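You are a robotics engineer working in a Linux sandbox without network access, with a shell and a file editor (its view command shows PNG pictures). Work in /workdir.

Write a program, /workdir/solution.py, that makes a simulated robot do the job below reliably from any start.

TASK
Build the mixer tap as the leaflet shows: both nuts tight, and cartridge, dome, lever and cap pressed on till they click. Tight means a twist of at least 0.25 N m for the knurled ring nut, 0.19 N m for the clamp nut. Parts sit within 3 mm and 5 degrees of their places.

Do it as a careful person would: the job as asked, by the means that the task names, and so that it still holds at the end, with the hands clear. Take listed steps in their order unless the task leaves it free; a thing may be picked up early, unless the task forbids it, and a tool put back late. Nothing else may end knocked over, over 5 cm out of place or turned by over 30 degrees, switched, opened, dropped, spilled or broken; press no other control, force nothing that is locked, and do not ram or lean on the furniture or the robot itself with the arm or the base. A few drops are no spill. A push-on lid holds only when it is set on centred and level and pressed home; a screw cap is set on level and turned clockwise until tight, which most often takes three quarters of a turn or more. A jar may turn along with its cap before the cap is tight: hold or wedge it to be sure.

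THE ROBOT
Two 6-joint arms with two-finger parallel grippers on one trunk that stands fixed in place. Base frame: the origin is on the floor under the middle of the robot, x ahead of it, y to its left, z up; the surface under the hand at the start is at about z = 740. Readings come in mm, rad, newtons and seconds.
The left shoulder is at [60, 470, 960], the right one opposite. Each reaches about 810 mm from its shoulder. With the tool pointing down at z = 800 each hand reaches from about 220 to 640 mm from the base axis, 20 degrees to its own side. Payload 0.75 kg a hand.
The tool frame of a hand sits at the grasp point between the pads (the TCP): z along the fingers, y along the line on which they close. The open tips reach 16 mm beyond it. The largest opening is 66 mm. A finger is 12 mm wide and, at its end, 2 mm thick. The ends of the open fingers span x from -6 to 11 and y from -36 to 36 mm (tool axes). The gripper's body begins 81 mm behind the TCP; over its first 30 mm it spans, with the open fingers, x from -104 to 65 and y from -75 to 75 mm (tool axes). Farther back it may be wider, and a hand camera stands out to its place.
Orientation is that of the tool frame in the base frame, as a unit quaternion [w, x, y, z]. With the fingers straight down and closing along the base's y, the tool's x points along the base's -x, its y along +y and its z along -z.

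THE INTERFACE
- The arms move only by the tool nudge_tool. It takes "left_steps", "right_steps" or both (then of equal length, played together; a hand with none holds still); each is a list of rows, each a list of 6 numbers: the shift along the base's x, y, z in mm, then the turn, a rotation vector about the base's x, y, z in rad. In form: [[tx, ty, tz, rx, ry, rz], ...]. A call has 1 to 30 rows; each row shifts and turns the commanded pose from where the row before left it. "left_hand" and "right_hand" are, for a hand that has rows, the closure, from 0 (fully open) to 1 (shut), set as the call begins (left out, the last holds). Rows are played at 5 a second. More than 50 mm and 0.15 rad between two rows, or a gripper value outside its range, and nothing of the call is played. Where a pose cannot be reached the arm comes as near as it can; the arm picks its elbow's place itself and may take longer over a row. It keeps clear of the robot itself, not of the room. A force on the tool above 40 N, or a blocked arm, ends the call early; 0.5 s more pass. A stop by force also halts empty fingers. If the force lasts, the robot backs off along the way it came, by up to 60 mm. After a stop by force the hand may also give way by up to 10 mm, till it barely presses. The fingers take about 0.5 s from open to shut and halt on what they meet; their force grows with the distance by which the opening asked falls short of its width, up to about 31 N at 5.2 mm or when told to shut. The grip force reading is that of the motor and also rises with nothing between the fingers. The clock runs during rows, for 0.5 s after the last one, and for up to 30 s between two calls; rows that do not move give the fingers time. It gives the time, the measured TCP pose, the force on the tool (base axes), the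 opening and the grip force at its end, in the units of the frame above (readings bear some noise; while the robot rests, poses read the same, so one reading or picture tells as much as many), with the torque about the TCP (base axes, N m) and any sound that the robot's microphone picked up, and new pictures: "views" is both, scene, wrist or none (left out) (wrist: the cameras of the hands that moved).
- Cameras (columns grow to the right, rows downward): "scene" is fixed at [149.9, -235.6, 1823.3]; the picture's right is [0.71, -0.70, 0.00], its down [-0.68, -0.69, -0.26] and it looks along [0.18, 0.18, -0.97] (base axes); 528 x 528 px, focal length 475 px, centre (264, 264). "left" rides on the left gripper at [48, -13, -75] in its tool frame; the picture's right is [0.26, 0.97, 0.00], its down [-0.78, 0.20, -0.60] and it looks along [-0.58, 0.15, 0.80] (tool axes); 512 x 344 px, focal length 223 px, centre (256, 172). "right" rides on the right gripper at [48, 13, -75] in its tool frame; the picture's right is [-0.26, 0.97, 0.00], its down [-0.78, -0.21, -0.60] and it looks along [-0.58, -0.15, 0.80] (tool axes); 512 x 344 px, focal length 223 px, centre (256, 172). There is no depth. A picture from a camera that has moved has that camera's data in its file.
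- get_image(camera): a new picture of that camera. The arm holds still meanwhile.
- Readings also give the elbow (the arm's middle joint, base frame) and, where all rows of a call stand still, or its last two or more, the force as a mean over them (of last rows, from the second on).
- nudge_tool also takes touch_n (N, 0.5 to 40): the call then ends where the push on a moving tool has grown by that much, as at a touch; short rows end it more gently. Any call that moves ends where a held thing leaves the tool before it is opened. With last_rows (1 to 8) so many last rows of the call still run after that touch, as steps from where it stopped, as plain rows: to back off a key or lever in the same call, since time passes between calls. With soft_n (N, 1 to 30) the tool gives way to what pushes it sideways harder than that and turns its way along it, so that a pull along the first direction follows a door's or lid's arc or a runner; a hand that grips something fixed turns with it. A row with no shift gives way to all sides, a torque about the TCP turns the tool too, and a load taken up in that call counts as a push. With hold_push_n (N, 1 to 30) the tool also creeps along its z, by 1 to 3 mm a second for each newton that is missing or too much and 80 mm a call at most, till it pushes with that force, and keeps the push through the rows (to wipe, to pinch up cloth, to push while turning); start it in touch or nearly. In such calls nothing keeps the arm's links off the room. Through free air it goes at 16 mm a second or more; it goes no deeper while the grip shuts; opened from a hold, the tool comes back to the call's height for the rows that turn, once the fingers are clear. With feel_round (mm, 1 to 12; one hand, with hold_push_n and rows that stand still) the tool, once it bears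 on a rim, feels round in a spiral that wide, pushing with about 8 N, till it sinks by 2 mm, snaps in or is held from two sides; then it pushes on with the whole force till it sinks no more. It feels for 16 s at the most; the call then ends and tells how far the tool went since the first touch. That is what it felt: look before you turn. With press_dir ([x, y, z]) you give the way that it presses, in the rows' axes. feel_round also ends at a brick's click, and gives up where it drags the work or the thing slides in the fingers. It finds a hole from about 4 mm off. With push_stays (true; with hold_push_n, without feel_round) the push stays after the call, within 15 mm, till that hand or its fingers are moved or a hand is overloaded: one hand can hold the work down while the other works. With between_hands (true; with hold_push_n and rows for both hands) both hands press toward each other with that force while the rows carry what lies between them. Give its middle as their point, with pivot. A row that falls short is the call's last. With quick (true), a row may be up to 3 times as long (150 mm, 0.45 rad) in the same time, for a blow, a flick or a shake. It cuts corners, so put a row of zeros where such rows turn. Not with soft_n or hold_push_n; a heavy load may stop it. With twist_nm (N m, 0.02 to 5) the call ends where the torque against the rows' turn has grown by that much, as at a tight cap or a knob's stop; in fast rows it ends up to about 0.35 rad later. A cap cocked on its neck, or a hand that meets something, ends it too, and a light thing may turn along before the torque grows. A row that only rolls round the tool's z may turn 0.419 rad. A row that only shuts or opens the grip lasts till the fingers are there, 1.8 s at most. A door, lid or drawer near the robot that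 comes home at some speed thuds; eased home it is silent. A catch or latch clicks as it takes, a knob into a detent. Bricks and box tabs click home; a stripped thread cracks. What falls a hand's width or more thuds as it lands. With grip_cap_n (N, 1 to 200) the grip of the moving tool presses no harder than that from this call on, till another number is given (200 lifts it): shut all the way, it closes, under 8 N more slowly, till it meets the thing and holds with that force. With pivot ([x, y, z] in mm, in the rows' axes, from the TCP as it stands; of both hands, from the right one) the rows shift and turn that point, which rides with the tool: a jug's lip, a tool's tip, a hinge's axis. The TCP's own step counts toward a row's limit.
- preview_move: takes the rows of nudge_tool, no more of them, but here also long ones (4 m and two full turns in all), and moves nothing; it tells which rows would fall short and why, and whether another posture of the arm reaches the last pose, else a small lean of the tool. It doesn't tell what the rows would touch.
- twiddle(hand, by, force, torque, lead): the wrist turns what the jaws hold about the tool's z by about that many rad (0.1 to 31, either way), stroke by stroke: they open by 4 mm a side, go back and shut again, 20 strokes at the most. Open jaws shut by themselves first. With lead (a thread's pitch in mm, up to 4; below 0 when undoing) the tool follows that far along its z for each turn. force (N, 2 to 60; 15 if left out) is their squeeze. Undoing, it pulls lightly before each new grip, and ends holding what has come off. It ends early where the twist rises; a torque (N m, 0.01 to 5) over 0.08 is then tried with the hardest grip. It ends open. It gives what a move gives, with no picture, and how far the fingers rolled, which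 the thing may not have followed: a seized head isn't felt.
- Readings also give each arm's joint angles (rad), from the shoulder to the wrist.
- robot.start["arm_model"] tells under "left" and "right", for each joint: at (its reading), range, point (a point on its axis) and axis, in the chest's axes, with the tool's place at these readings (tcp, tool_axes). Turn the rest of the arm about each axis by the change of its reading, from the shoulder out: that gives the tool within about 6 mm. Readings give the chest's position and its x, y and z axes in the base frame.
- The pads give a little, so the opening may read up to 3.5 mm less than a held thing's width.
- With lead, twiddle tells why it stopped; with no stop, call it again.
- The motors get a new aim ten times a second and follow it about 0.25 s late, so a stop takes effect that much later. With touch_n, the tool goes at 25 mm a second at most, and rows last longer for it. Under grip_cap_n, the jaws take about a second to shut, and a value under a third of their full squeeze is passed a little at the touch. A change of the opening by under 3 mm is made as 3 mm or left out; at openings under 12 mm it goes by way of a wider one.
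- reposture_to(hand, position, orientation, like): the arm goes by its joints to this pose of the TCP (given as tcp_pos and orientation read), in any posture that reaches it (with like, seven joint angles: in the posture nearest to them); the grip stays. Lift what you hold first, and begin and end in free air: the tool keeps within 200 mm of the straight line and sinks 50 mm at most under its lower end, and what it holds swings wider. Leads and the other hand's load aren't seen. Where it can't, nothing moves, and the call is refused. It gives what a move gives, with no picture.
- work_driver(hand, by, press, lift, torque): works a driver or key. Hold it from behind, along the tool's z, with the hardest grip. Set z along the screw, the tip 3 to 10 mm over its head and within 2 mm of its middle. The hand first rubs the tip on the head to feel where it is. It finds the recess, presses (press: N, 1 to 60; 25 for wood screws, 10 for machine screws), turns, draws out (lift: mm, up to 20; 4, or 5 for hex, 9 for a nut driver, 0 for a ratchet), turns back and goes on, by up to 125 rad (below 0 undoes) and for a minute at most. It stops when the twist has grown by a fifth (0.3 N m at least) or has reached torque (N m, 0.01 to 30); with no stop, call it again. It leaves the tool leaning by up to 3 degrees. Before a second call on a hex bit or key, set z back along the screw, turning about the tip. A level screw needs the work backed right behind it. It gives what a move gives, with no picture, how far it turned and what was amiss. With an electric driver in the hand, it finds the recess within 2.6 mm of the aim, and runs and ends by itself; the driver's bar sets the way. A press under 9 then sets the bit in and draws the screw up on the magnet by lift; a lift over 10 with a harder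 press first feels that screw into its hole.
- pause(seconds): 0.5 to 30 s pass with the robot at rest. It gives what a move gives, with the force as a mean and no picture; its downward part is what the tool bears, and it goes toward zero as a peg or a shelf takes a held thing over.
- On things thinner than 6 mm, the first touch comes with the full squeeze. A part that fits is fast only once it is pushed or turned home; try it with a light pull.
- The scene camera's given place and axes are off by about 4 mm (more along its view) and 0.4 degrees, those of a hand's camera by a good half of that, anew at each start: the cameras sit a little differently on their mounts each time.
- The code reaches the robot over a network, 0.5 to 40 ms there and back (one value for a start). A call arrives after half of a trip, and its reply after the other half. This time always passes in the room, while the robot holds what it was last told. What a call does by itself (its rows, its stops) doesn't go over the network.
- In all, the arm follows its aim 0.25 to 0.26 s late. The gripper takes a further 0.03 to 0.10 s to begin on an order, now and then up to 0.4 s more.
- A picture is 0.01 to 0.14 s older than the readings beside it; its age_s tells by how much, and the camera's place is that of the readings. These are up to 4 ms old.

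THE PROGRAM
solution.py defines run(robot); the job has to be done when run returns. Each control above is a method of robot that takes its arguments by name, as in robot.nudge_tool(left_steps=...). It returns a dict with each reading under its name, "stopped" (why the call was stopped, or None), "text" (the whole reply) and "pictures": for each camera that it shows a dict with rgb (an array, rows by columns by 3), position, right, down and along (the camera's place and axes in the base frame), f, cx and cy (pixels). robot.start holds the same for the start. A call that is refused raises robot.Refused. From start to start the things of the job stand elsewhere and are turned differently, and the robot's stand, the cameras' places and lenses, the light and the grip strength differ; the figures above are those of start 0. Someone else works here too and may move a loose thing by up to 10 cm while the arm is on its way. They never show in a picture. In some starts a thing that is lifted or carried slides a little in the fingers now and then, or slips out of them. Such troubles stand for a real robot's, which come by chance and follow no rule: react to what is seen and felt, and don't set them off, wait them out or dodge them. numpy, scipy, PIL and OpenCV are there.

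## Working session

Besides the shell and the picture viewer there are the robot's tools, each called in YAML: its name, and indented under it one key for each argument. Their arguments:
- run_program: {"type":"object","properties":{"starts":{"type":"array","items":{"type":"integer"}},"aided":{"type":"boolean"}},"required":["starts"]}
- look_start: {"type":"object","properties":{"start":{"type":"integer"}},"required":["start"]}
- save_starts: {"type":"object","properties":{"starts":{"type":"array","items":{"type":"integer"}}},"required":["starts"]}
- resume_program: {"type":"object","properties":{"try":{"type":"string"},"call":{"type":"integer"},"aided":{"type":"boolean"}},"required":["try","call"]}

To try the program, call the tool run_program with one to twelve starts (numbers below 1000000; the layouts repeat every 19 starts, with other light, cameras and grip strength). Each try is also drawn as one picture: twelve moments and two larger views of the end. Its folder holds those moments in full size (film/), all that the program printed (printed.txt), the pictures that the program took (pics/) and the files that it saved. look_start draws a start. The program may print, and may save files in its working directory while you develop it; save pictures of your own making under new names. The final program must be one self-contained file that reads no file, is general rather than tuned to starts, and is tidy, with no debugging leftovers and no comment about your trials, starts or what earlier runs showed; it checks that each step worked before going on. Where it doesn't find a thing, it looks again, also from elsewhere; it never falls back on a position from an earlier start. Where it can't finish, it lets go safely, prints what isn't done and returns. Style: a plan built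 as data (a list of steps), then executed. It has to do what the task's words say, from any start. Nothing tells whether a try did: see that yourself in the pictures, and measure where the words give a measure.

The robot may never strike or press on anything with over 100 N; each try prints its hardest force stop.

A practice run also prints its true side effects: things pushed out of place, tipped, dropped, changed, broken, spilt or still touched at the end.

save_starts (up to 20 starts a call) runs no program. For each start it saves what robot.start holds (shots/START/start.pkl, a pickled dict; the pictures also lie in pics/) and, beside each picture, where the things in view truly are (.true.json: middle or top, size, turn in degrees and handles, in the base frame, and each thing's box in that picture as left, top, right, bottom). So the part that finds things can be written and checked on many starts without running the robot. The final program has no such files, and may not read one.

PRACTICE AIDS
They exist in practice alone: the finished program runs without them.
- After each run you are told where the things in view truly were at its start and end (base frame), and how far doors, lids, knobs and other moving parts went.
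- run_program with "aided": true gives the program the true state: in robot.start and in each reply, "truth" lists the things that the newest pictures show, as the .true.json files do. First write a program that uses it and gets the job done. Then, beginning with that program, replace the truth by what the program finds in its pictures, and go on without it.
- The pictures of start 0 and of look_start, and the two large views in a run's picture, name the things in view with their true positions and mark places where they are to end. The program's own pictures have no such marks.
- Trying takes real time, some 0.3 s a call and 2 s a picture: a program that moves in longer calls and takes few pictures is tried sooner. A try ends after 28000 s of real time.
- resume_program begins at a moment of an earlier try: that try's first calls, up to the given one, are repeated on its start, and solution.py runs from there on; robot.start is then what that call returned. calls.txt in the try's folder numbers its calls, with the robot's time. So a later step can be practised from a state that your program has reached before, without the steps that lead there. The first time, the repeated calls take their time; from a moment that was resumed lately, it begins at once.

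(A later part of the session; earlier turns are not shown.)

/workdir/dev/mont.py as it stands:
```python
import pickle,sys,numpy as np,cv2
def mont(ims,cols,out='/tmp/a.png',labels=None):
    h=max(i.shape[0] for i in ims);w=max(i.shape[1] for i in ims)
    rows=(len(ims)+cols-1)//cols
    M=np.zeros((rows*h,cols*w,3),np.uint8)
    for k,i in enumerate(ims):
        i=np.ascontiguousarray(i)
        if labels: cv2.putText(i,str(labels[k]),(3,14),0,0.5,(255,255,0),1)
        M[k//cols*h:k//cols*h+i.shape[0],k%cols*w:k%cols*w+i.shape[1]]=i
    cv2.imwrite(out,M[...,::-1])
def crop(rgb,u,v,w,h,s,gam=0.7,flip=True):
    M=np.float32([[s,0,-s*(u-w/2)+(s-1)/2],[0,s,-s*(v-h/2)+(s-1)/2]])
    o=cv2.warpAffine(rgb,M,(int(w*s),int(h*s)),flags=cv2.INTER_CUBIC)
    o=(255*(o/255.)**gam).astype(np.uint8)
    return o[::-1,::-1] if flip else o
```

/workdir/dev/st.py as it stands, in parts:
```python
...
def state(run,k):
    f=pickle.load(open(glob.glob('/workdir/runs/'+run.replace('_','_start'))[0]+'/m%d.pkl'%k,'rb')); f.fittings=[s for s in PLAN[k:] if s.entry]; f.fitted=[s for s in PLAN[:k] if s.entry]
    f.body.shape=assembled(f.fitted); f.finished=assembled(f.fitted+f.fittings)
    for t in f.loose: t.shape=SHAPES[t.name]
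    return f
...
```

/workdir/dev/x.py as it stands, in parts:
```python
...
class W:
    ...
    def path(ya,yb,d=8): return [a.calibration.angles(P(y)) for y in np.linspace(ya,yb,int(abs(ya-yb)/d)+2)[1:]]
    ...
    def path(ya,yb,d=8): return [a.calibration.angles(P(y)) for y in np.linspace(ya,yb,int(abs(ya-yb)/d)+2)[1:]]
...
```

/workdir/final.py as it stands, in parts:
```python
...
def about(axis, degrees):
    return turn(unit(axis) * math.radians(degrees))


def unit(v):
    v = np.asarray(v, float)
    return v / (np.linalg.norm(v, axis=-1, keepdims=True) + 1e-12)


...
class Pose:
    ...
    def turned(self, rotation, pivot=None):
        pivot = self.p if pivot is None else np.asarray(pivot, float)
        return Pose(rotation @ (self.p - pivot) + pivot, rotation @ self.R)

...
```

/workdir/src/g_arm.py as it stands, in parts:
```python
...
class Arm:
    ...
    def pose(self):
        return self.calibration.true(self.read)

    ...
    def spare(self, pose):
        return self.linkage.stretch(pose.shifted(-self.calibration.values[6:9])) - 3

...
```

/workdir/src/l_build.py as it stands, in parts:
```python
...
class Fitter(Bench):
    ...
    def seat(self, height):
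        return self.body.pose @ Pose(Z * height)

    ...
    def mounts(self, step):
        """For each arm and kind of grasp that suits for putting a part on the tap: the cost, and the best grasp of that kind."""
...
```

```bash
cd /workdir; cut -c1-260 runs/035_start49/log.txt | sed -n 1,70p; ls runs/035_start49 runs/035_start49/film; cat dev/n.py dev/st.py
```

```text
0.0 STEP find the parts (0) cpu 0 calls 0
46.0 calibrated left 10 0.69 [-1.4 -0.2 1.0 4.3 -2.1 -0.9] [-7.2 -6.4 1.5] [485.2 -52.1 756.0] 
92.3 calibrated right 11 0.61 [-0.4 -0.6 0.1 0.9 1.7 2.6] [-0.5 -3.7 -2.6] [485.2 -52.9 756.0] 
92.3 found #1 slide ring [511.2 158.0 766.6] t0 0.81; slide ring [410.9 158.2 766.7] t0 0.78; limiter ring [379.0 -67.5 760.1] t0 0.84; clamp nut [536.7 233.9 768.9] t0 0.61; base seal [410.8 72.6 765.3] t0 0.53; cap [365.5 -357.2 762.0] t0 0.63; cartridge [45
92.3 STEP stand the cartridge up, so that it cannot roll (1) cpu 54 calls 46
92.3 STEP fit the base seal (2) cpu 54 calls 46
92.3 pick left base seal (0 0 0) [410.8 72.6 765.3] tilt 0.00 slant 0.00 
131.8 see base seal 0.53 [-0.5 0.5 0.0] [-0.0 0.0 0.0] #2 T[416.0 76.0 765.0] t0 y-90
137.4 at [-0.5 0.1 1.0] [1.9 -2.1 3.3] 
140.9 set down base seal [297.8 -2.8 740.0] tilt 0.00 slant 0.00 
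144.2 load base seal 4.20 0.86 [2.8 0.4 -0.9] [2.2 -1.0 0.0] #3 T[301.0 2.0 765.0] t1 y-66
148.2 down [0.5 -0.4 0.5] [0.8 -1.6 5.4] 
154.7 see base seal 0.91 [0.1 0.0 0.0] [-0.0 -0.0 -0.0] #4 T[303.0 0.0 742.0] t0 y-66
154.7 pick right base seal (0 5 0) [297.9 -2.8 742.5] tilt 0.00 slant 5.00 
164.7 see base seal 0.91 [0.8 -0.4 -0.0] [0.0 -0.0 0.0] #5 T[303.0 0.0 742.0] t0 y-66
171.5 at [0.2 -0.7 -0.4] [-2.2 -3.8 3.2] 
180.4 load base seal 4.50 0.77 [3.5 -0.8 -0.2] [1.8 -0.1 -0.0] #6 T[492.0 -57.0 906.0] t0 y-88
180.4 body 0.65 plate 40.85 [0.7 0.0 0.0] -0.01 #7 T[491.0 -49.0 820.0] t0 y-90
181.8 over right (0 5 0) 5.38 [0.1 -0.3 136.1 0.1 0.2] 
211.6 hooked [-268.8 -288.1 11.2 -8.5 6.8] [0.3 1.8 -4.8] 
215.3    !! heard: thud None 
260.3 body 0.64 plate 97.92 [-3.2 -0.3 0.0] -0.10 #8 T[491.0 -49.0 820.0] t0 y-90
260.3 on tap? base seal 0.35 [2.4 -1.5 123.2] 31.04 3.94 #9 T[610.0 -237.0 119.0] t24 y56
260.3 TROUBLE the seal has fallen off the tap 
267.0 body 0.56 plate 66.97 [0.0 0.1 0.0] -0.07 #10 T[491.0 -49.0 820.0] t0 y-90
267.0 on tap? base seal 0.24 [-4.3 -2.5 101.8] 27.90 -2.74 #11 T[610.0 -237.0 119.0] t24 y56
276.4 searched base seal False (([387.4 67.8 782.9] 68.29)) #12 base seal [387.4 67.8 782.9] t68 0.30
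276.4 pick left base seal (0 20 0) [387.4 67.8 782.9] tilt 68.29 slant 48.30 
286.8 see base seal 0.05 [-1.0 0.9 -0.2] [0.2 -0.0 0.1] #13 T[610.0 -237.0 119.0] t24 y56
318.5 searched base seal False () #14 
405.6    !! stopped in row 4 (left hand): the arm was blocked; the commanded pose is now the measured one 
405.6 TROUBLE the left arm was stopped: stopped in row 4 (left hand): the arm was blocked; the commanded pose is now the measured one 
425.2    !! stopped in row 10 (left hand): the force on the tool passed its limit at 56 N (the readings are from after the 
425.2 TROUBLE the left arm was stopped: stopped in row 10 (left hand): the force on the tool passed its limit at 56 N (the readings are from after the stop); the commanded pose is now the measured one 
450.0    !! stopped in row 8 (left hand): the force on the tool passed its limit at 40 N (the readings are from after the  
450.0 TROUBLE the left arm was stopped: stopped in row 8 (left hand): the force on the tool passed its limit at 40 N (the readings are from after the stop); the commanded pose is now the measured one 
runs/035_start49:
calls.txt
film
film.png
log.txt
m0.pkl
m1.pkl
m2.pkl
notes
pics
printed.txt
solution.py

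runs/035_start49/film:
00_0s.png
01_21s.png
02_39s.png
03_65s.png
04_85s.png
05_141s.png
06_168s.png
07_215s.png
08_256s.png
09_318s.png
10_374s.png
11_464s.png
"""n.py run n n n [crop]: montage of note pictures -> /tmp/a.png"""
import sys,glob,pickle,cv2,numpy as np; sys.path.insert(0,'/workdir/dev')
from mont import mont
ims,lab=[],[]; run=None; sc=.5; crop=None
for a in sys.argv[1:]:
    if a.startswith('s='): sc=float(a[2:]); continue
    if a.startswith('c='): crop=list(map(int,a[2:].split(','))); continue
    if '_' in a: run=glob.glob('/workdir/runs/'+a.replace('_','_start'))[0]; continue
    im=cv2.imread('%s/notes/%03d.jpg'%(run,int(a)))[...,::-1]
    if crop: im=im[crop[1]:crop[3],crop[0]:crop[2]]
    ims.append(cv2.resize(im,None,fx=sc,fy=sc,interpolation=cv2.INTER_AREA)); lab.append(run.split('start')[1]+'#'+a)
mont(ims,min(len(ims),max(1,1540//max(i.shape[1] for i in ims))),labels=lab)
import sys; sys.path.insert(0,'/workdir/dev')
from h import *
def state(run,k):
    f=pickle.load(open(glob.glob('/workdir/runs/'+run.replace('_','_start'))[0]+'/m%d.pkl'%k,'rb')); f.fittings=[s for s in PLAN[k:] if s.entry]; f.fitted=[s for s in PLAN[:k] if s.entry]
    f.body.shape=assembled(f.fitted); f.finished=assembled(f.fitted+f.fittings)
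    for t in f.loose: t.shape=SHAPES[t.name]
    return f
def note(run,n):
    run=glob.glob('/workdir/runs/'+run.replace('_','_start'))[0]; d=pickle.load(open('%s/notes/%03d.pkl'%(run,int(n)),'rb'))
    return loadpic(*d[:3]),[Thing(n,SHAPES[n],p) for n,p in d[3]],d[4]
def part(f,name): return [t for t in f.loose if t.name==name][0]
```

```bash
cd /workdir; cat src/e_kin.py; grep -n "" runs/035_start44/calls.txt | sed -n 96,112p | cut -c1-330
```

```text
# ---------------------------------------------------------------- kinematics

class Linkage:
    """An arm as its motors see it. Angles: azimuth, upper arm from upright, elbow, forearm roll, wrist pitch, roll."""

    REAL = [0, 1, 3, 4, 5, 6]

    def __init__(self, model, chest):
        points, axes = np.array(model["point"]), np.array(model["axis"])
        self.shoulder = points[1] + chest
        self.upper, self.fore, self.hand = (norm(b - a) for a, b in
                                            ((points[1], points[3]), (points[3], points[5]), (points[5], model["tcp"])))
        mirror = np.sign(axes[0, 2])
        self.signs = np.array([mirror, 1, 1, mirror, 1, mirror])
        crank = math.radians(angle(Z, points[3] - points[1])) - model["at"][1]
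        self.zeros = np.array([0, crank, -crank, 0, 0, 0])
        self.limits = np.sort([self.angles(side) for side in np.array(model["range"]).T], axis=0)

    def angles(self, readings):
        return np.array(readings)[self.REAL] * self.signs + self.zeros

    def chain(self, q):
        """Each joint's axis and a point on it, and the tool's pose."""
        R, p, axes, points = np.eye(3), self.shoulder, [], []
        for axis, value, length in zip((Z, Y, Y, Z, Y, Z), q, (0, self.upper, self.fore, 0, self.hand, 0)):
            axes.append(R @ axis)
            points.append(p)
            R = R @ turn(axis * value)
            p = p + R[:, 2] * length
        return np.array(axes), np.array(points), Pose(p, R)

    def stretch(self, pose):
        """How far the wrist is from the shoulder, short of the arm's full length (mm, below 0 out of reach)."""
        return self.upper + self.fore - norm(pose.p - self.hand * pose.z - self.shoulder)

    def solve(self, pose):
        """The angles for a pose, with the elbow up and the wrist not flipped."""
        x, y, z = pose.p - self.hand * pose.z - self.shoulder
        d = min(math.hypot(x, y, z), self.upper + self.fore - 1e-3)
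        azimuth, lean = math.atan2(y, x), math.atan2(math.hypot(x, y), z)
        at_shoulder, at_wrist = (math.acos(np.clip((a * a + d * d - b * b) / (2 * a * d), -1, 1))
                                 for a, b in ((self.upper, self.fore), (self.fore, self.upper)))
        M = (turn(Z * azimuth) @ turn(Y * (lean + at_wrist))).T @ pose.R
        return np.array([azimuth, lean - at_shoulder, at_shoulder + at_wrist, math.atan2(M[1, 2], M[0, 2]),
                         math.acos(np.clip(M[2, 2], -1, 1)), math.atan2(M[2, 1], -M[2, 0])])

    def jacobian(self, q):
        axes, points, tool = self.chain(q)
        return np.c_[np.cross(axes, tool.p - points), axes].T


class Calibration:
    """How the true arm differs from its readings: joint zeros, the seat of its base, the seat of its camera."""

    SPREAD = np.r_[np.radians([0.8, 0.6, 0.7, 2.5, 2, 2.8]), 12, 12, 3, np.radians([0.5] * 2), 2.5, 2.5, 4, np.radians([0.2] * 3)]

    def __init__(self, linkage):
        self.linkage = linkage
        self.values = np.zeros(len(self.SPREAD))

    def correction(self, q):
        """Takes what is read at the angles q to where it truly is."""
        axes, points, _ = self.linkage.chain(q)
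        fix = Pose()
        for axis, point, zero in zip(axes[::-1], points[::-1], self.values[5::-1]):
            fix = fix.turned(turn(axis * zero), point)
        return fix.turned(turn([*self.values[9:11], 0]), self.linkage.shoulder).shifted(self.values[6:9])

    def true(self, read):
        return self.correction(self.linkage.solve(read)) @ read

    def angles(self, true):
        """The readings at which the tool is truly at this pose."""
        seat = Pose().turned(turn([*self.values[9:11], 0]), self.linkage.shoulder).shifted(self.values[6:9])
        return self.linkage.solve(seat.inv @ true) - self.values[:6]

    def place(self, picture):
        """Puts a hand camera's picture where it was truly taken."""
        fix = self.correction(picture.angles)
        picture.camera = fix @ picture.given @ Pose(self.values[11:14], turn(self.values[14:]))
        picture.tool = fix @ picture.read

    def slopes(self, picture, points, pull):
        """How the points' pixels follow each value."""
        axes, pivots, _ = self.linkage.chain(picture.angles + self.values[:6])
        camera = picture.camera
        joints = [(pull * np.cross(axis, points - pivot)).sum(1) for axis, pivot in zip(axes, pivots)]
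        arm = np.c_[np.transpose(joints), pull, np.cross(points - self.linkage.shoulder, pull)[:, :2]]
        return -np.c_[arm, pull @ camera.R, np.cross(points - camera.p, pull) @ camera.R]
96:96 209.7 s nudge_tool
97:97 210.6 s nudge_tool
98:98 211.6 s nudge_tool
99:99 212.5 s nudge_tool
100:100 213.4 s nudge_tool
101:101 214.3 s nudge_tool
102:102 215.2 s nudge_tool
103:103 221.8 s nudge_tool
104:104 228.4 s nudge_tool
105:105 233.9 s nudge_tool
106:106 234.6 s nudge_tool
107:107 235.9 s nudge_tool
108:108 242.4 s nudge_tool
109:109 244.5 s nudge_tool
110:110 251.0 s nudge_tool
111:111 257.5 s nudge_tool
112:112 260.0 s nudge_tool
```

```bash
cd /workdir; cat src/a_base.py src/c_models.py; cut -c1-200 runs/035_start38/log.txt | grep -n "" | sed -n '/fit the spout/,+45p'
```

```text
import functools
import itertools
import math
from dataclasses import dataclass

import cv2
import numpy as np
from scipy.spatial.transform import Rotation

X, Y, Z = np.eye(3)
DOWN = np.diag([-1.0, 1.0, -1.0])   # fingers straight down, closing along the base's y
HANDS = ("left", "right")


class Trouble(Exception):
    """A step did not work out."""


# ---------------------------------------------------------------- geometry

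def turn(vector):
    return cv2.Rodrigues(np.asarray(vector, float))[0]


def turn_of(matrix):
    return Rotation.from_matrix(matrix).as_rotvec()


def about(axis, degrees):
    return turn(unit(axis) * math.radians(degrees))


def unit(v):
    v = np.asarray(v, float)
    return v / (np.linalg.norm(v, axis=-1, keepdims=True) + 1e-12)


def norm(v):
    return np.linalg.norm(v, axis=-1)


def angle(a, b):
    return math.degrees(math.acos(np.clip(unit(a) @ unit(b), -1, 1)))


def bearing(v):
    return math.degrees(math.atan2(v[1], v[0]))


def wrap(degrees):
    return (degrees + 180) % 360 - 180


def swing(a, b):
    """The least rotation that takes direction a to direction b."""
    axis = np.cross(a, b)
    if norm(axis) < 1e-9:
        axis = np.cross(a, X if abs(unit(a)[0]) < 0.9 else Y)
    return about(axis, angle(a, b))


class Pose:
    """A place p (mm) and axes R; poses compose with @, and calling one maps points."""

    def __init__(self, p=(0, 0, 0), R=np.eye(3)):
        self.p, self.R = np.array(p, float), np.array(R, float)

    def __call__(self, points):
        return np.asarray(points, float) @ self.R.T + self.p

    def __matmul__(self, other):
        return Pose(self(other.p), self.R @ other.R)

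    @property
    def inv(self):
        return Pose(-self.p @ self.R, self.R.T)

    @property
    def z(self):
        return self.R[:, 2]

    def shifted(self, shift):
        return Pose(self.p + shift, self.R)

    def turned(self, rotation, pivot=None):
        pivot = self.p if pivot is None else np.asarray(pivot, float)
        return Pose(rotation @ (self.p - pivot) + pivot, rotation @ self.R)

    def toward(self, other, share):
        return Pose(self.p + (other.p - self.p) * share, turn(turn_of(other.R @ self.R.T) * share) @ self.R)

    def gap(self, other):
        """Distance (mm) and angle (degrees) to another pose."""
        return norm(other.p - self.p), math.degrees(norm(turn_of(other.R @ self.R.T)))


# ---------------------------------------------------------------- the board and the tap's parts
# Each part's frame has its origin in the middle of its foot and z up, as it sits on the tap.

TABLE_Z, BOARD_Z = 740.0, 756.0
SLAB = Block((-105, -340, -16), (105, 340, 0))
RAILS = [Block((x - 34, y + dy - 3.5, 0), (x + 34, y + dy + 3.5, 7))
         for x, y in ((-50, 125), (-50, 210), (50, 210)) for dy in (-12, 12)]
RESTS = [Block((46, -325, 0), (78, -293, 21)), Block((-81, -301, 0), (-55, -283, 14))]
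BOARD = Shape(frame(SLAB, DARK, 2.5, 8) + sum((frame(b, WOOD, 0.5) for b in RAILS + RESTS), []), [SLAB] + RAILS + RESTS)
PLATE = Block((-60, -75, 0), (60, 75, 14))
PIPE = np.array([(-27, 0, 27.5), (-202, 0, 50.3)])

SHAPES = {
    "body": Shape(frame(PLATE, BRIGHT, 1.0, 5, CREASE, False) + flanks((0, 0, 16), (0, 0, 100), 22, BRASS)
                  + rim(17.7, 127.6, IN, TOP, ANY, CREASE) + rim(20.2, 127.6, OUT, TOP, BRASS),
                  [PLATE, Tube(0, 22, 14, 97), Tube(17.7, 22, 97, 112), Tube(17.7, 20.2, 112, 128)], (0, 0, 20)),
    "base seal": Shape(rim(28, 5, OUT, TOP, DARK, radius=0.8) + rim(28, 0, OUT, FOOT, DARK, radius=0.8)
                       + rim(23, 5, IN, TOP, DARK, radius=1.2) + rim(23, 0, IN, FOOT, DARK, radius=1.2),
                       [Tube(23, 28, 0, 5)], (0, 0, 2.5)),
    "base ring": Shape(rim(22.7, 12, IN, TOP, METAL, CREASE) + rim(29.5, 10, OUT, TOP, METAL, CREASE),
                       [Tube(22.7, 29.5, 0, 10), Tube(22.7, 27, 10, 12)], (0, 0, 5.5)),
    "slide ring": Shape(rim(27.5, 7, OUT, TOP, BRIGHT) + rim(27.4, 0.2, OUT, FOOT, BRIGHT)
                        + rim(23, 6.7, IN, TOP, BRIGHT) + rim(23.1, 0.8, IN, FOOT, BRIGHT),
                        [Tube(23, 27.5, 0, 7)], (0, 0, 3.5)),
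    "spout": Shape(rim(22.6, 55.5, IN, TOP, METAL, CREASE) + rim(28, 55.7, OUT, TOP, METAL, CREASE)
                   + faint(rim(28, 0, OUT, FOOT, ANY, CREASE) + rim(22.6, 0, IN, FOOT, ANY, CREASE))
                   + flanks((0, 0, 2), (0, 0, 54), 23, METAL) + flanks(*PIPE, 9.5, METAL)
                   + posed(rim(11.3, 0, OUT, TOP, METAL), Pose(PIPE[1], swing(Z, PIPE[1] - PIPE[0])))
                   + flanks((-186, 0, 36), (-186, 0, 22), 10, ANY),
                   [Tube(22.6, 28, 0, 56), rod(*PIPE, 11.5), rod((-186, 0, 46), (-186, 0, 21), 11.5)], (-60, 0, 33)),
    "ring nut": Shape(rim(23, 11.7, IN, TOP, METAL, CREASE) + rim(27.9, 11.7, OUT, TOP, METAL, CREASE),
                      [Tube(23, 27.9, 0, 12)], (0, 0, 6)),
    "cartridge": Shape(flanks((0, 0, 2), (0, 0, 36), 17.5, BLUE) + rim(17.5, 0.5, OUT, FOOT, BLUE, radius=1)
                       + rim(17.5, 36.8, OUT, TOP, BLUE, radius=1) + rim(12, 49.7, OUT, TOP, BRIGHT, radius=1)
                       + flanks((0, 0, 40), (0, 0, 49), 12, BRIGHT)
                       + flanks((0, 0, 53), (0, 0, 67), 4.4, BRASS) + rim(4.4, 68.5, OUT, TOP, BRASS),
                       [Tube(0, 17.5, 0, 38), Tube(0, 12, 38, 50.5), Tube(0, 4.4, 50.5, 69)], (0, 0, 24)),
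    "clamp nut": Shape(rim(24.7, 20.3, OUT, TOP, BRASS, CREASE, 1) + rim(12.3, 21, IN, TOP, BRASS, CREASE)
                       + rim(24.5, 0.3, OUT, FOOT, BRASS, CREASE) + rim(21, 0, IN, FOOT, BRASS, CREASE),
                       [Tube(21, 24.5, 0, 18), Tube(12.3, 24.5, 18, 21)], (0, 0, 13)),
    "limiter ring": Shape(rim(16, 8, OUT, TOP, RED) + rim(15.7, 0, OUT, FOOT, RED)
                          + rim(12.3, 8, IN, TOP, RED) + rim(12.7, 0.6, IN, FOOT, RED), [Tube(12.4, 16, 0, 8)], (0, 0, 4)),
    "dome": Shape(rim(16.4, 32, IN, TOP, METAL, CREASE) + rim(28, 24.8, OUT, TOP, METAL, CREASE)
                  + faint(rim(28, 0, OUT, FOOT, ANY, CREASE) + rim(25, 0, IN, FOOT, ANY, CREASE)),
                  [Tube(25, 28, 0, 25), Tube(16.4, 25, 25, 28), Tube(16.4, 20, 28, 32)], (0, 0, 17)),
    "lever": Shape(rim(21.9, 19.5, OUT, TOP, METAL, CREASE) + rim(7.8, 25.7, OUT, TOP, ANY, CREASE)
                   + faint(rim(22, 0, OUT, FOOT, ANY, CREASE))
                   + line((-25, 9, 19.6), (-108, 9, 19.6), Y, Z, METAL, CREASE)
                   + line((-25, -9, 19.6), (-108, -9, 19.6), -Y, Z, METAL, CREASE)
                   + line((-110, -8, 19.6), (-110, 8, 19.6), -X, Z, METAL, CREASE),
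                   [Tube(0, 22, 0, 20), Tube(0, 7.8, 20, 27), Block((-110, -9, 14), (-20, 9, 20))], (-16, 0, 12)),
    "cap": Shape(rim(12.1, 10.2, OUT, TOP, DARK, radius=1) + rim(12, 0, OUT, FOOT, DARK)
                 + rim(8.6, 0, IN, FOOT, ANY, CREASE) + flanks((0, 0, 1), (0, 0, 9), 12, DARK),
                 [Tube(8.6, 12, 0, 7), Tube(0, 12, 7, 10.5)], (0, 0, 6)),
}
POINTED = ("spout", "lever")      # the other parts are round
EITHER_WAY_UP = ("base seal", "slide ring", "ring nut", "limiter ring")


def joined(tap, name, height):
    """The shape of the tap with one more part on it. Of the added edges only those of coloured parts are relied on."""
    shape, seat = SHAPES[name], Pose(Z * height)
    coloured = shape.wires[abs(norm(shape.wires[:, 12:15]) - 1) < 0.01]
    return Shape([tap.wires] + posed([coloured], seat), tap.solids + [Placed(shape, seat)], tap.centre)
68:359.4 STEP fit the spout (6) cpu 63 calls 182
69:359.4 pick right spout (1 -90 90) [583.9 -276.7 763.0] tilt 90.21 slant 4.75 
70:367.1 see spout 0.40 [-0.0 0.1 0.0] [-0.0 -0.0 0.3] #19 T[580.0 -307.0 761.0] t90 y88
71:371.7 at [-0.2 -0.8 -0.7] [-9.0 -3.5 2.9] 
72:375.1 set down spout [623.6 -318.7 768.1] tilt 90.21 slant 4.71 
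73:383.8 load spout 21.30 0.67 [5.6 -0.2 0.3] [0.2 6.0 0.4] #20 T[591.0 -238.0 786.0] t90 y-91
74:388.0 down [2.2 0.2 2.4] [10.9 4.7 9.0] 
75:394.2 see spout 0.41 [0.6 2.8 -0.0] [0.0 -0.0 1.1] #21 T[593.0 -244.0 761.0] t90 y-90
76:394.2 pick right spout (1 90 270) [591.8 -256.7 763.1] tilt 90.21 slant 4.71 
77:404.5 see spout 0.42 [0.6 -0.1 0.0] [0.0 0.0 -0.5] #22 T[593.0 -244.0 761.0] t90 y-90
78:412.1 at [0.2 -0.8 0.1] [-7.8 -3.3 1.4] 
79:415.5 set down spout [623.6 -318.7 768.1] tilt 90.21 slant 4.71 
80:418.0 load spout 22.10 0.55 [6.6 0.0 -3.8] [-0.2 -0.8 0.0] #23 T[592.0 -245.0 783.0] t90 y-91
81:422.4 down [1.3 0.7 5.4] [-12.8 -5.3 6.1] 
82:428.5 see spout 0.49 [2.5 -1.9 -0.0] [-0.0 -0.0 0.5] #24 T[592.0 -240.0 761.0] t90 y-91
83:428.5 pick right spout (1 90 270) [593.8 -260.6 763.0] tilt 90.21 slant 4.72 
84:432.9 see spout 0.48 [0.3 0.1 -0.0] [-0.0 -0.0 0.1] #25 T[592.0 -240.0 761.0] t90 y-91
85:440.3 at [-0.1 0.6 0.4] [2.8 0.3 2.1] 
86:443.8 set down spout [623.6 -318.7 768.1] tilt 90.21 slant 4.71 
87:445.8 load spout 22.10 0.47 [0.0 -0.5 -2.0] [-0.1 0.8 0.9] #26 T[591.0 -240.0 780.0] t90 y-93
88:448.9 down [0.2 -0.1 2.0] [-14.9 -6.6 2.5] 
89:455.3 see spout 0.47 [0.5 0.3 -0.0] [-0.0 -0.0 0.5] #27 T[589.0 -238.0 761.0] t90 y-91
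90:455.3 pick right spout (1 90 270) [590.5 -259.1 763.0] tilt 90.21 slant 4.72 
91:459.6 see spout 0.49 [0.2 -1.1 -0.0] [-0.0 -0.0 0.0] #28 T[589.0 -238.0 761.0] t90 y-91
92:470.9 at [-0.2 0.0 -0.4] [-2.7 -1.1 2.9] 
93:474.3 set down spout [623.6 -318.7 768.1] tilt 90.21 slant 4.71 
94:476.4 load spout 21.30 0.57 [5.0 -0.2 -5.4] [-0.1 1.0 0.8] #29 T[589.0 -239.0 782.0] t89 y-97
95:479.4 down [1.2 0.6 3.1] [1.0 0.3 7.5] 
96:485.6 see spout 0.45 [1.8 3.0 -0.0] [0.0 0.0 1.2] #30 T[589.0 -232.0 761.0] t90 y-90
97:485.6 pick right spout (1 90 270) [592.0 -256.2 763.1] tilt 90.21 slant 4.71 
98:489.8 see spout 0.50 [-0.1 2.2 -0.0] [-0.0 -0.0 0.1] #31 T[589.0 -232.0 761.0] t90 y-90
99:495.5 at [-0.8 0.3 0.1] [-15.0 -6.3 2.1] 
100:498.9 set down spout [623.6 -318.7 768.1] tilt 90.21 slant 4.71 
101:501.0 load spout 22.10 0.46 [-1.1 -0.4 -2.6] [0.0 1.0 1.1] #32 T[589.0 -237.0 781.0] t90 y-87
102:505.2 down [1.1 0.4 1.8] [-2.2 -0.9 2.6] 
103:511.6 see spout 0.47 [1.3 0.1 -0.0] [-0.0 -0.0 1.2] #33 T[589.0 -238.0 761.0] t90 y-90
104:511.6 pick right spout (1 90 270) [591.0 -259.3 763.0] tilt 90.21 slant 4.72 
105:515.6 see spout 0.51 [0.3 -1.3 0.0] [0.0 0.0 -0.0] #34 T[589.0 -238.0 761.0] t90 y-90
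106:521.3 at [0.6 0.3 0.9] [0.2 0.4 3.7] 
107:524.8 set down spout [623.6 -318.7 768.1] tilt 90.21 slant 4.71 
108:526.8 load spout 22.10 0.44 [-0.2 -0.9 -1.2] [-0.3 0.4 0.8] #35 T[591.0 -238.0 783.0] t90 y-93
109:530.8 down [1.2 1.3 0.7] [-12.9 -5.4 2.8] 
110:537.0 see spout 0.49 [1.2 0.4 -0.0] [-0.0 -0.0 1.2] #36 T[589.0 -237.0 761.0] t90 y-90
111:537.0 pick right spout (1 90 270) [591.1 -258.2 763.0] tilt 90.21 slant 4.72 
112:541.0 see spout 0.49 [0.3 -0.1 -0.0] [-0.0 -0.0 -0.0] #37 T[589.0 -237.0 761.0] t90 y-90
113:550.5 at [0.3 0.8 0.8] [2.0 0.7 2.2] 
```

```bash
cd /workdir; export OMP_NUM_THREADS=1 OPENBLAS_NUM_THREADS=1; cat dev/k9.py; mkdir -p /tmp/w; cd /tmp/w; cat > /tmp/w/t1.py <<'E'
import sys; sys.path.insert(0,'/workdir/dev')
from st import *
for run in ('035_44','035_49'):
    f=state(run,2); step=PLAN[2]
    for (arm,kind),(cost,g) in sorted(f.mounts(step).items(),key=lambda x:x[1][0])[:12]:
        t=f.seat(141)@g.tool
        out=unit((t.p-f.body.pose.p)@np.outer(t.R[:,1],t.R[:,1]))
        h=t.turned(about(np.cross(out,Z),10),t(Z*TIP))
        print(run,arm.hand,kind,round(cost,1),round(arm.spare(t),1),round(arm.spare(h),1))
E
python3 t1.py
```

```text
"""offline: mounts and first move for each fitting, from a saved state"""
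import sys; sys.path.insert(0,'/workdir/dev')
from h import *
run,k=sys.argv[1:3]; k=int(k)
from st import state; f=state(run,k)
def pick(arm,thing,grasp): f._p=(arm,thing,grasp); return True
def set_down(arm,rest):
    a,t,g=f._p; print('   shift',t.name,a.hand,g.kind,t.centre,'->',rest.p,'t%d'%angle(rest.z,Z),'slant %d'%slant(rest@g.tool)); t.pose=rest
f.pick=pick; f.set_down=set_down
for s in PLAN[k:]:
    t0=time.time()
    try:
        if s.action in (Fitter.stand_up,Fitter.make_room): s.action(f,s)
        elif s.entry:
            a,t,g=f.prepare(s,f.relief); m=f.mounts(s)[a,g.kind][1]
            print(s.part,a.hand,g.kind,'roll %d'%np.degrees(a.calibration.angles(f.seat(s.entry)@m.tool)[5]),'%.1fs'%(time.time()-t0)); f.attach(s,t)
    except Trouble as e: print('TROUBLE',e)
035_44 right (0, -10, 0) 14.0 15.4 -15.3
035_44 right (0, 10, 0) 15.5 17.1 8.0
035_44 right (0, -15, 0) 18.4 13.7 -20.0
035_44 right (0, 15, 0) 22.5 30.3 31.0
035_44 right (0, -20, 0) 23.3 18.2 -14.9
035_44 right (0, -25, 0) 28.2 22.3 -9.9
035_44 right (0, 20, 0) 30.1 48.7 49.5
035_44 right (0, -30, 0) 33.1 26.1 -4.8
035_44 left (0, -30, 0) 34.9 20.7 6.1
035_44 right (0, 25, 0) 37.6 67.1 67.8
035_44 right (0, -35, 0) 38.0 29.6 0.1
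035_44 left (0, -35, 0) 39.2 22.9 1.4
035_49 right (0, 5, 0) 9.1 14.6 -10.6
035_49 right (0, -5, 0) 9.1 14.8 -15.9
035_49 right (0, -10, 0) 13.5 17.5 -16.6
035_49 right (0, 10, 0) 15.0 20.3 21.4
035_49 right (0, -15, 0) 18.4 22.0 -11.7
035_49 right (0, 15, 0) 22.5 38.8 39.9
035_49 right (0, -20, 0) 23.3 26.3 -6.8
035_49 right (0, -25, 0) 28.2 30.3 -1.9
035_49 right (0, 20, 0) 30.0 57.3 58.4
035_49 right (0, -30, 0) 33.1 34.0 3.0
035_49 left (0, -30, 0) 34.9 22.3 7.7
035_49 right (0, 25, 0) 37.5 75.6 76.7
```

```bash
cd /tmp/w; export OMP_NUM_THREADS=1 OPENBLAS_NUM_THREADS=1; time python3 /workdir/dev/k9.py 035_38 6; python3 /workdir/dev/n.py 035_38 s=0.45 19 20 21 22 23 24
```

```text
   shift spout right (1, -90, 90) [ 583.9 -276.7  763. ] -> [ 623.6 -318.7  768.1] t90 slant 4
   shift spout right (1, 90, 225) [ 590.3 -259.   763.1] -> [ 590.6 -219.5  743.3] t6 slant 45
spout right (0, -5, 270) roll 137 3.7s
slide ring left (0, -20, 0) roll 166 0.5s
   shift ring nut left (0, -25, 0) [312.6 282.2 757.4] -> [348.  255.9 756. ] t0 slant 24
ring nut left (0, -20, 0) roll 166 1.1s
cartridge right (0, 5, 0) roll 3 0.7s
   shift clamp nut left (0, -30, 0) [436.7 308.8 763.6] -> [264.5 135.5 740. ] t0 slant 29
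clamp nut right (0, 15, 0) roll 3 1.1s
limiter ring right (0, 5, 0) roll 3 0.6s
dome right (0, 5, 0) roll 3 0.7s
lever right (0, -5, 210) roll -161 0.8s
   shift cap right (0, -45, 0) [ 301.9 -183.9  753.3] -> [ 338.  -200.2  756. ] t0 slant 44
cap right (0, 5, 0) roll 3 1.3s
real	0m11.612s
user	0m11.272s
sys	0m0.221s
```

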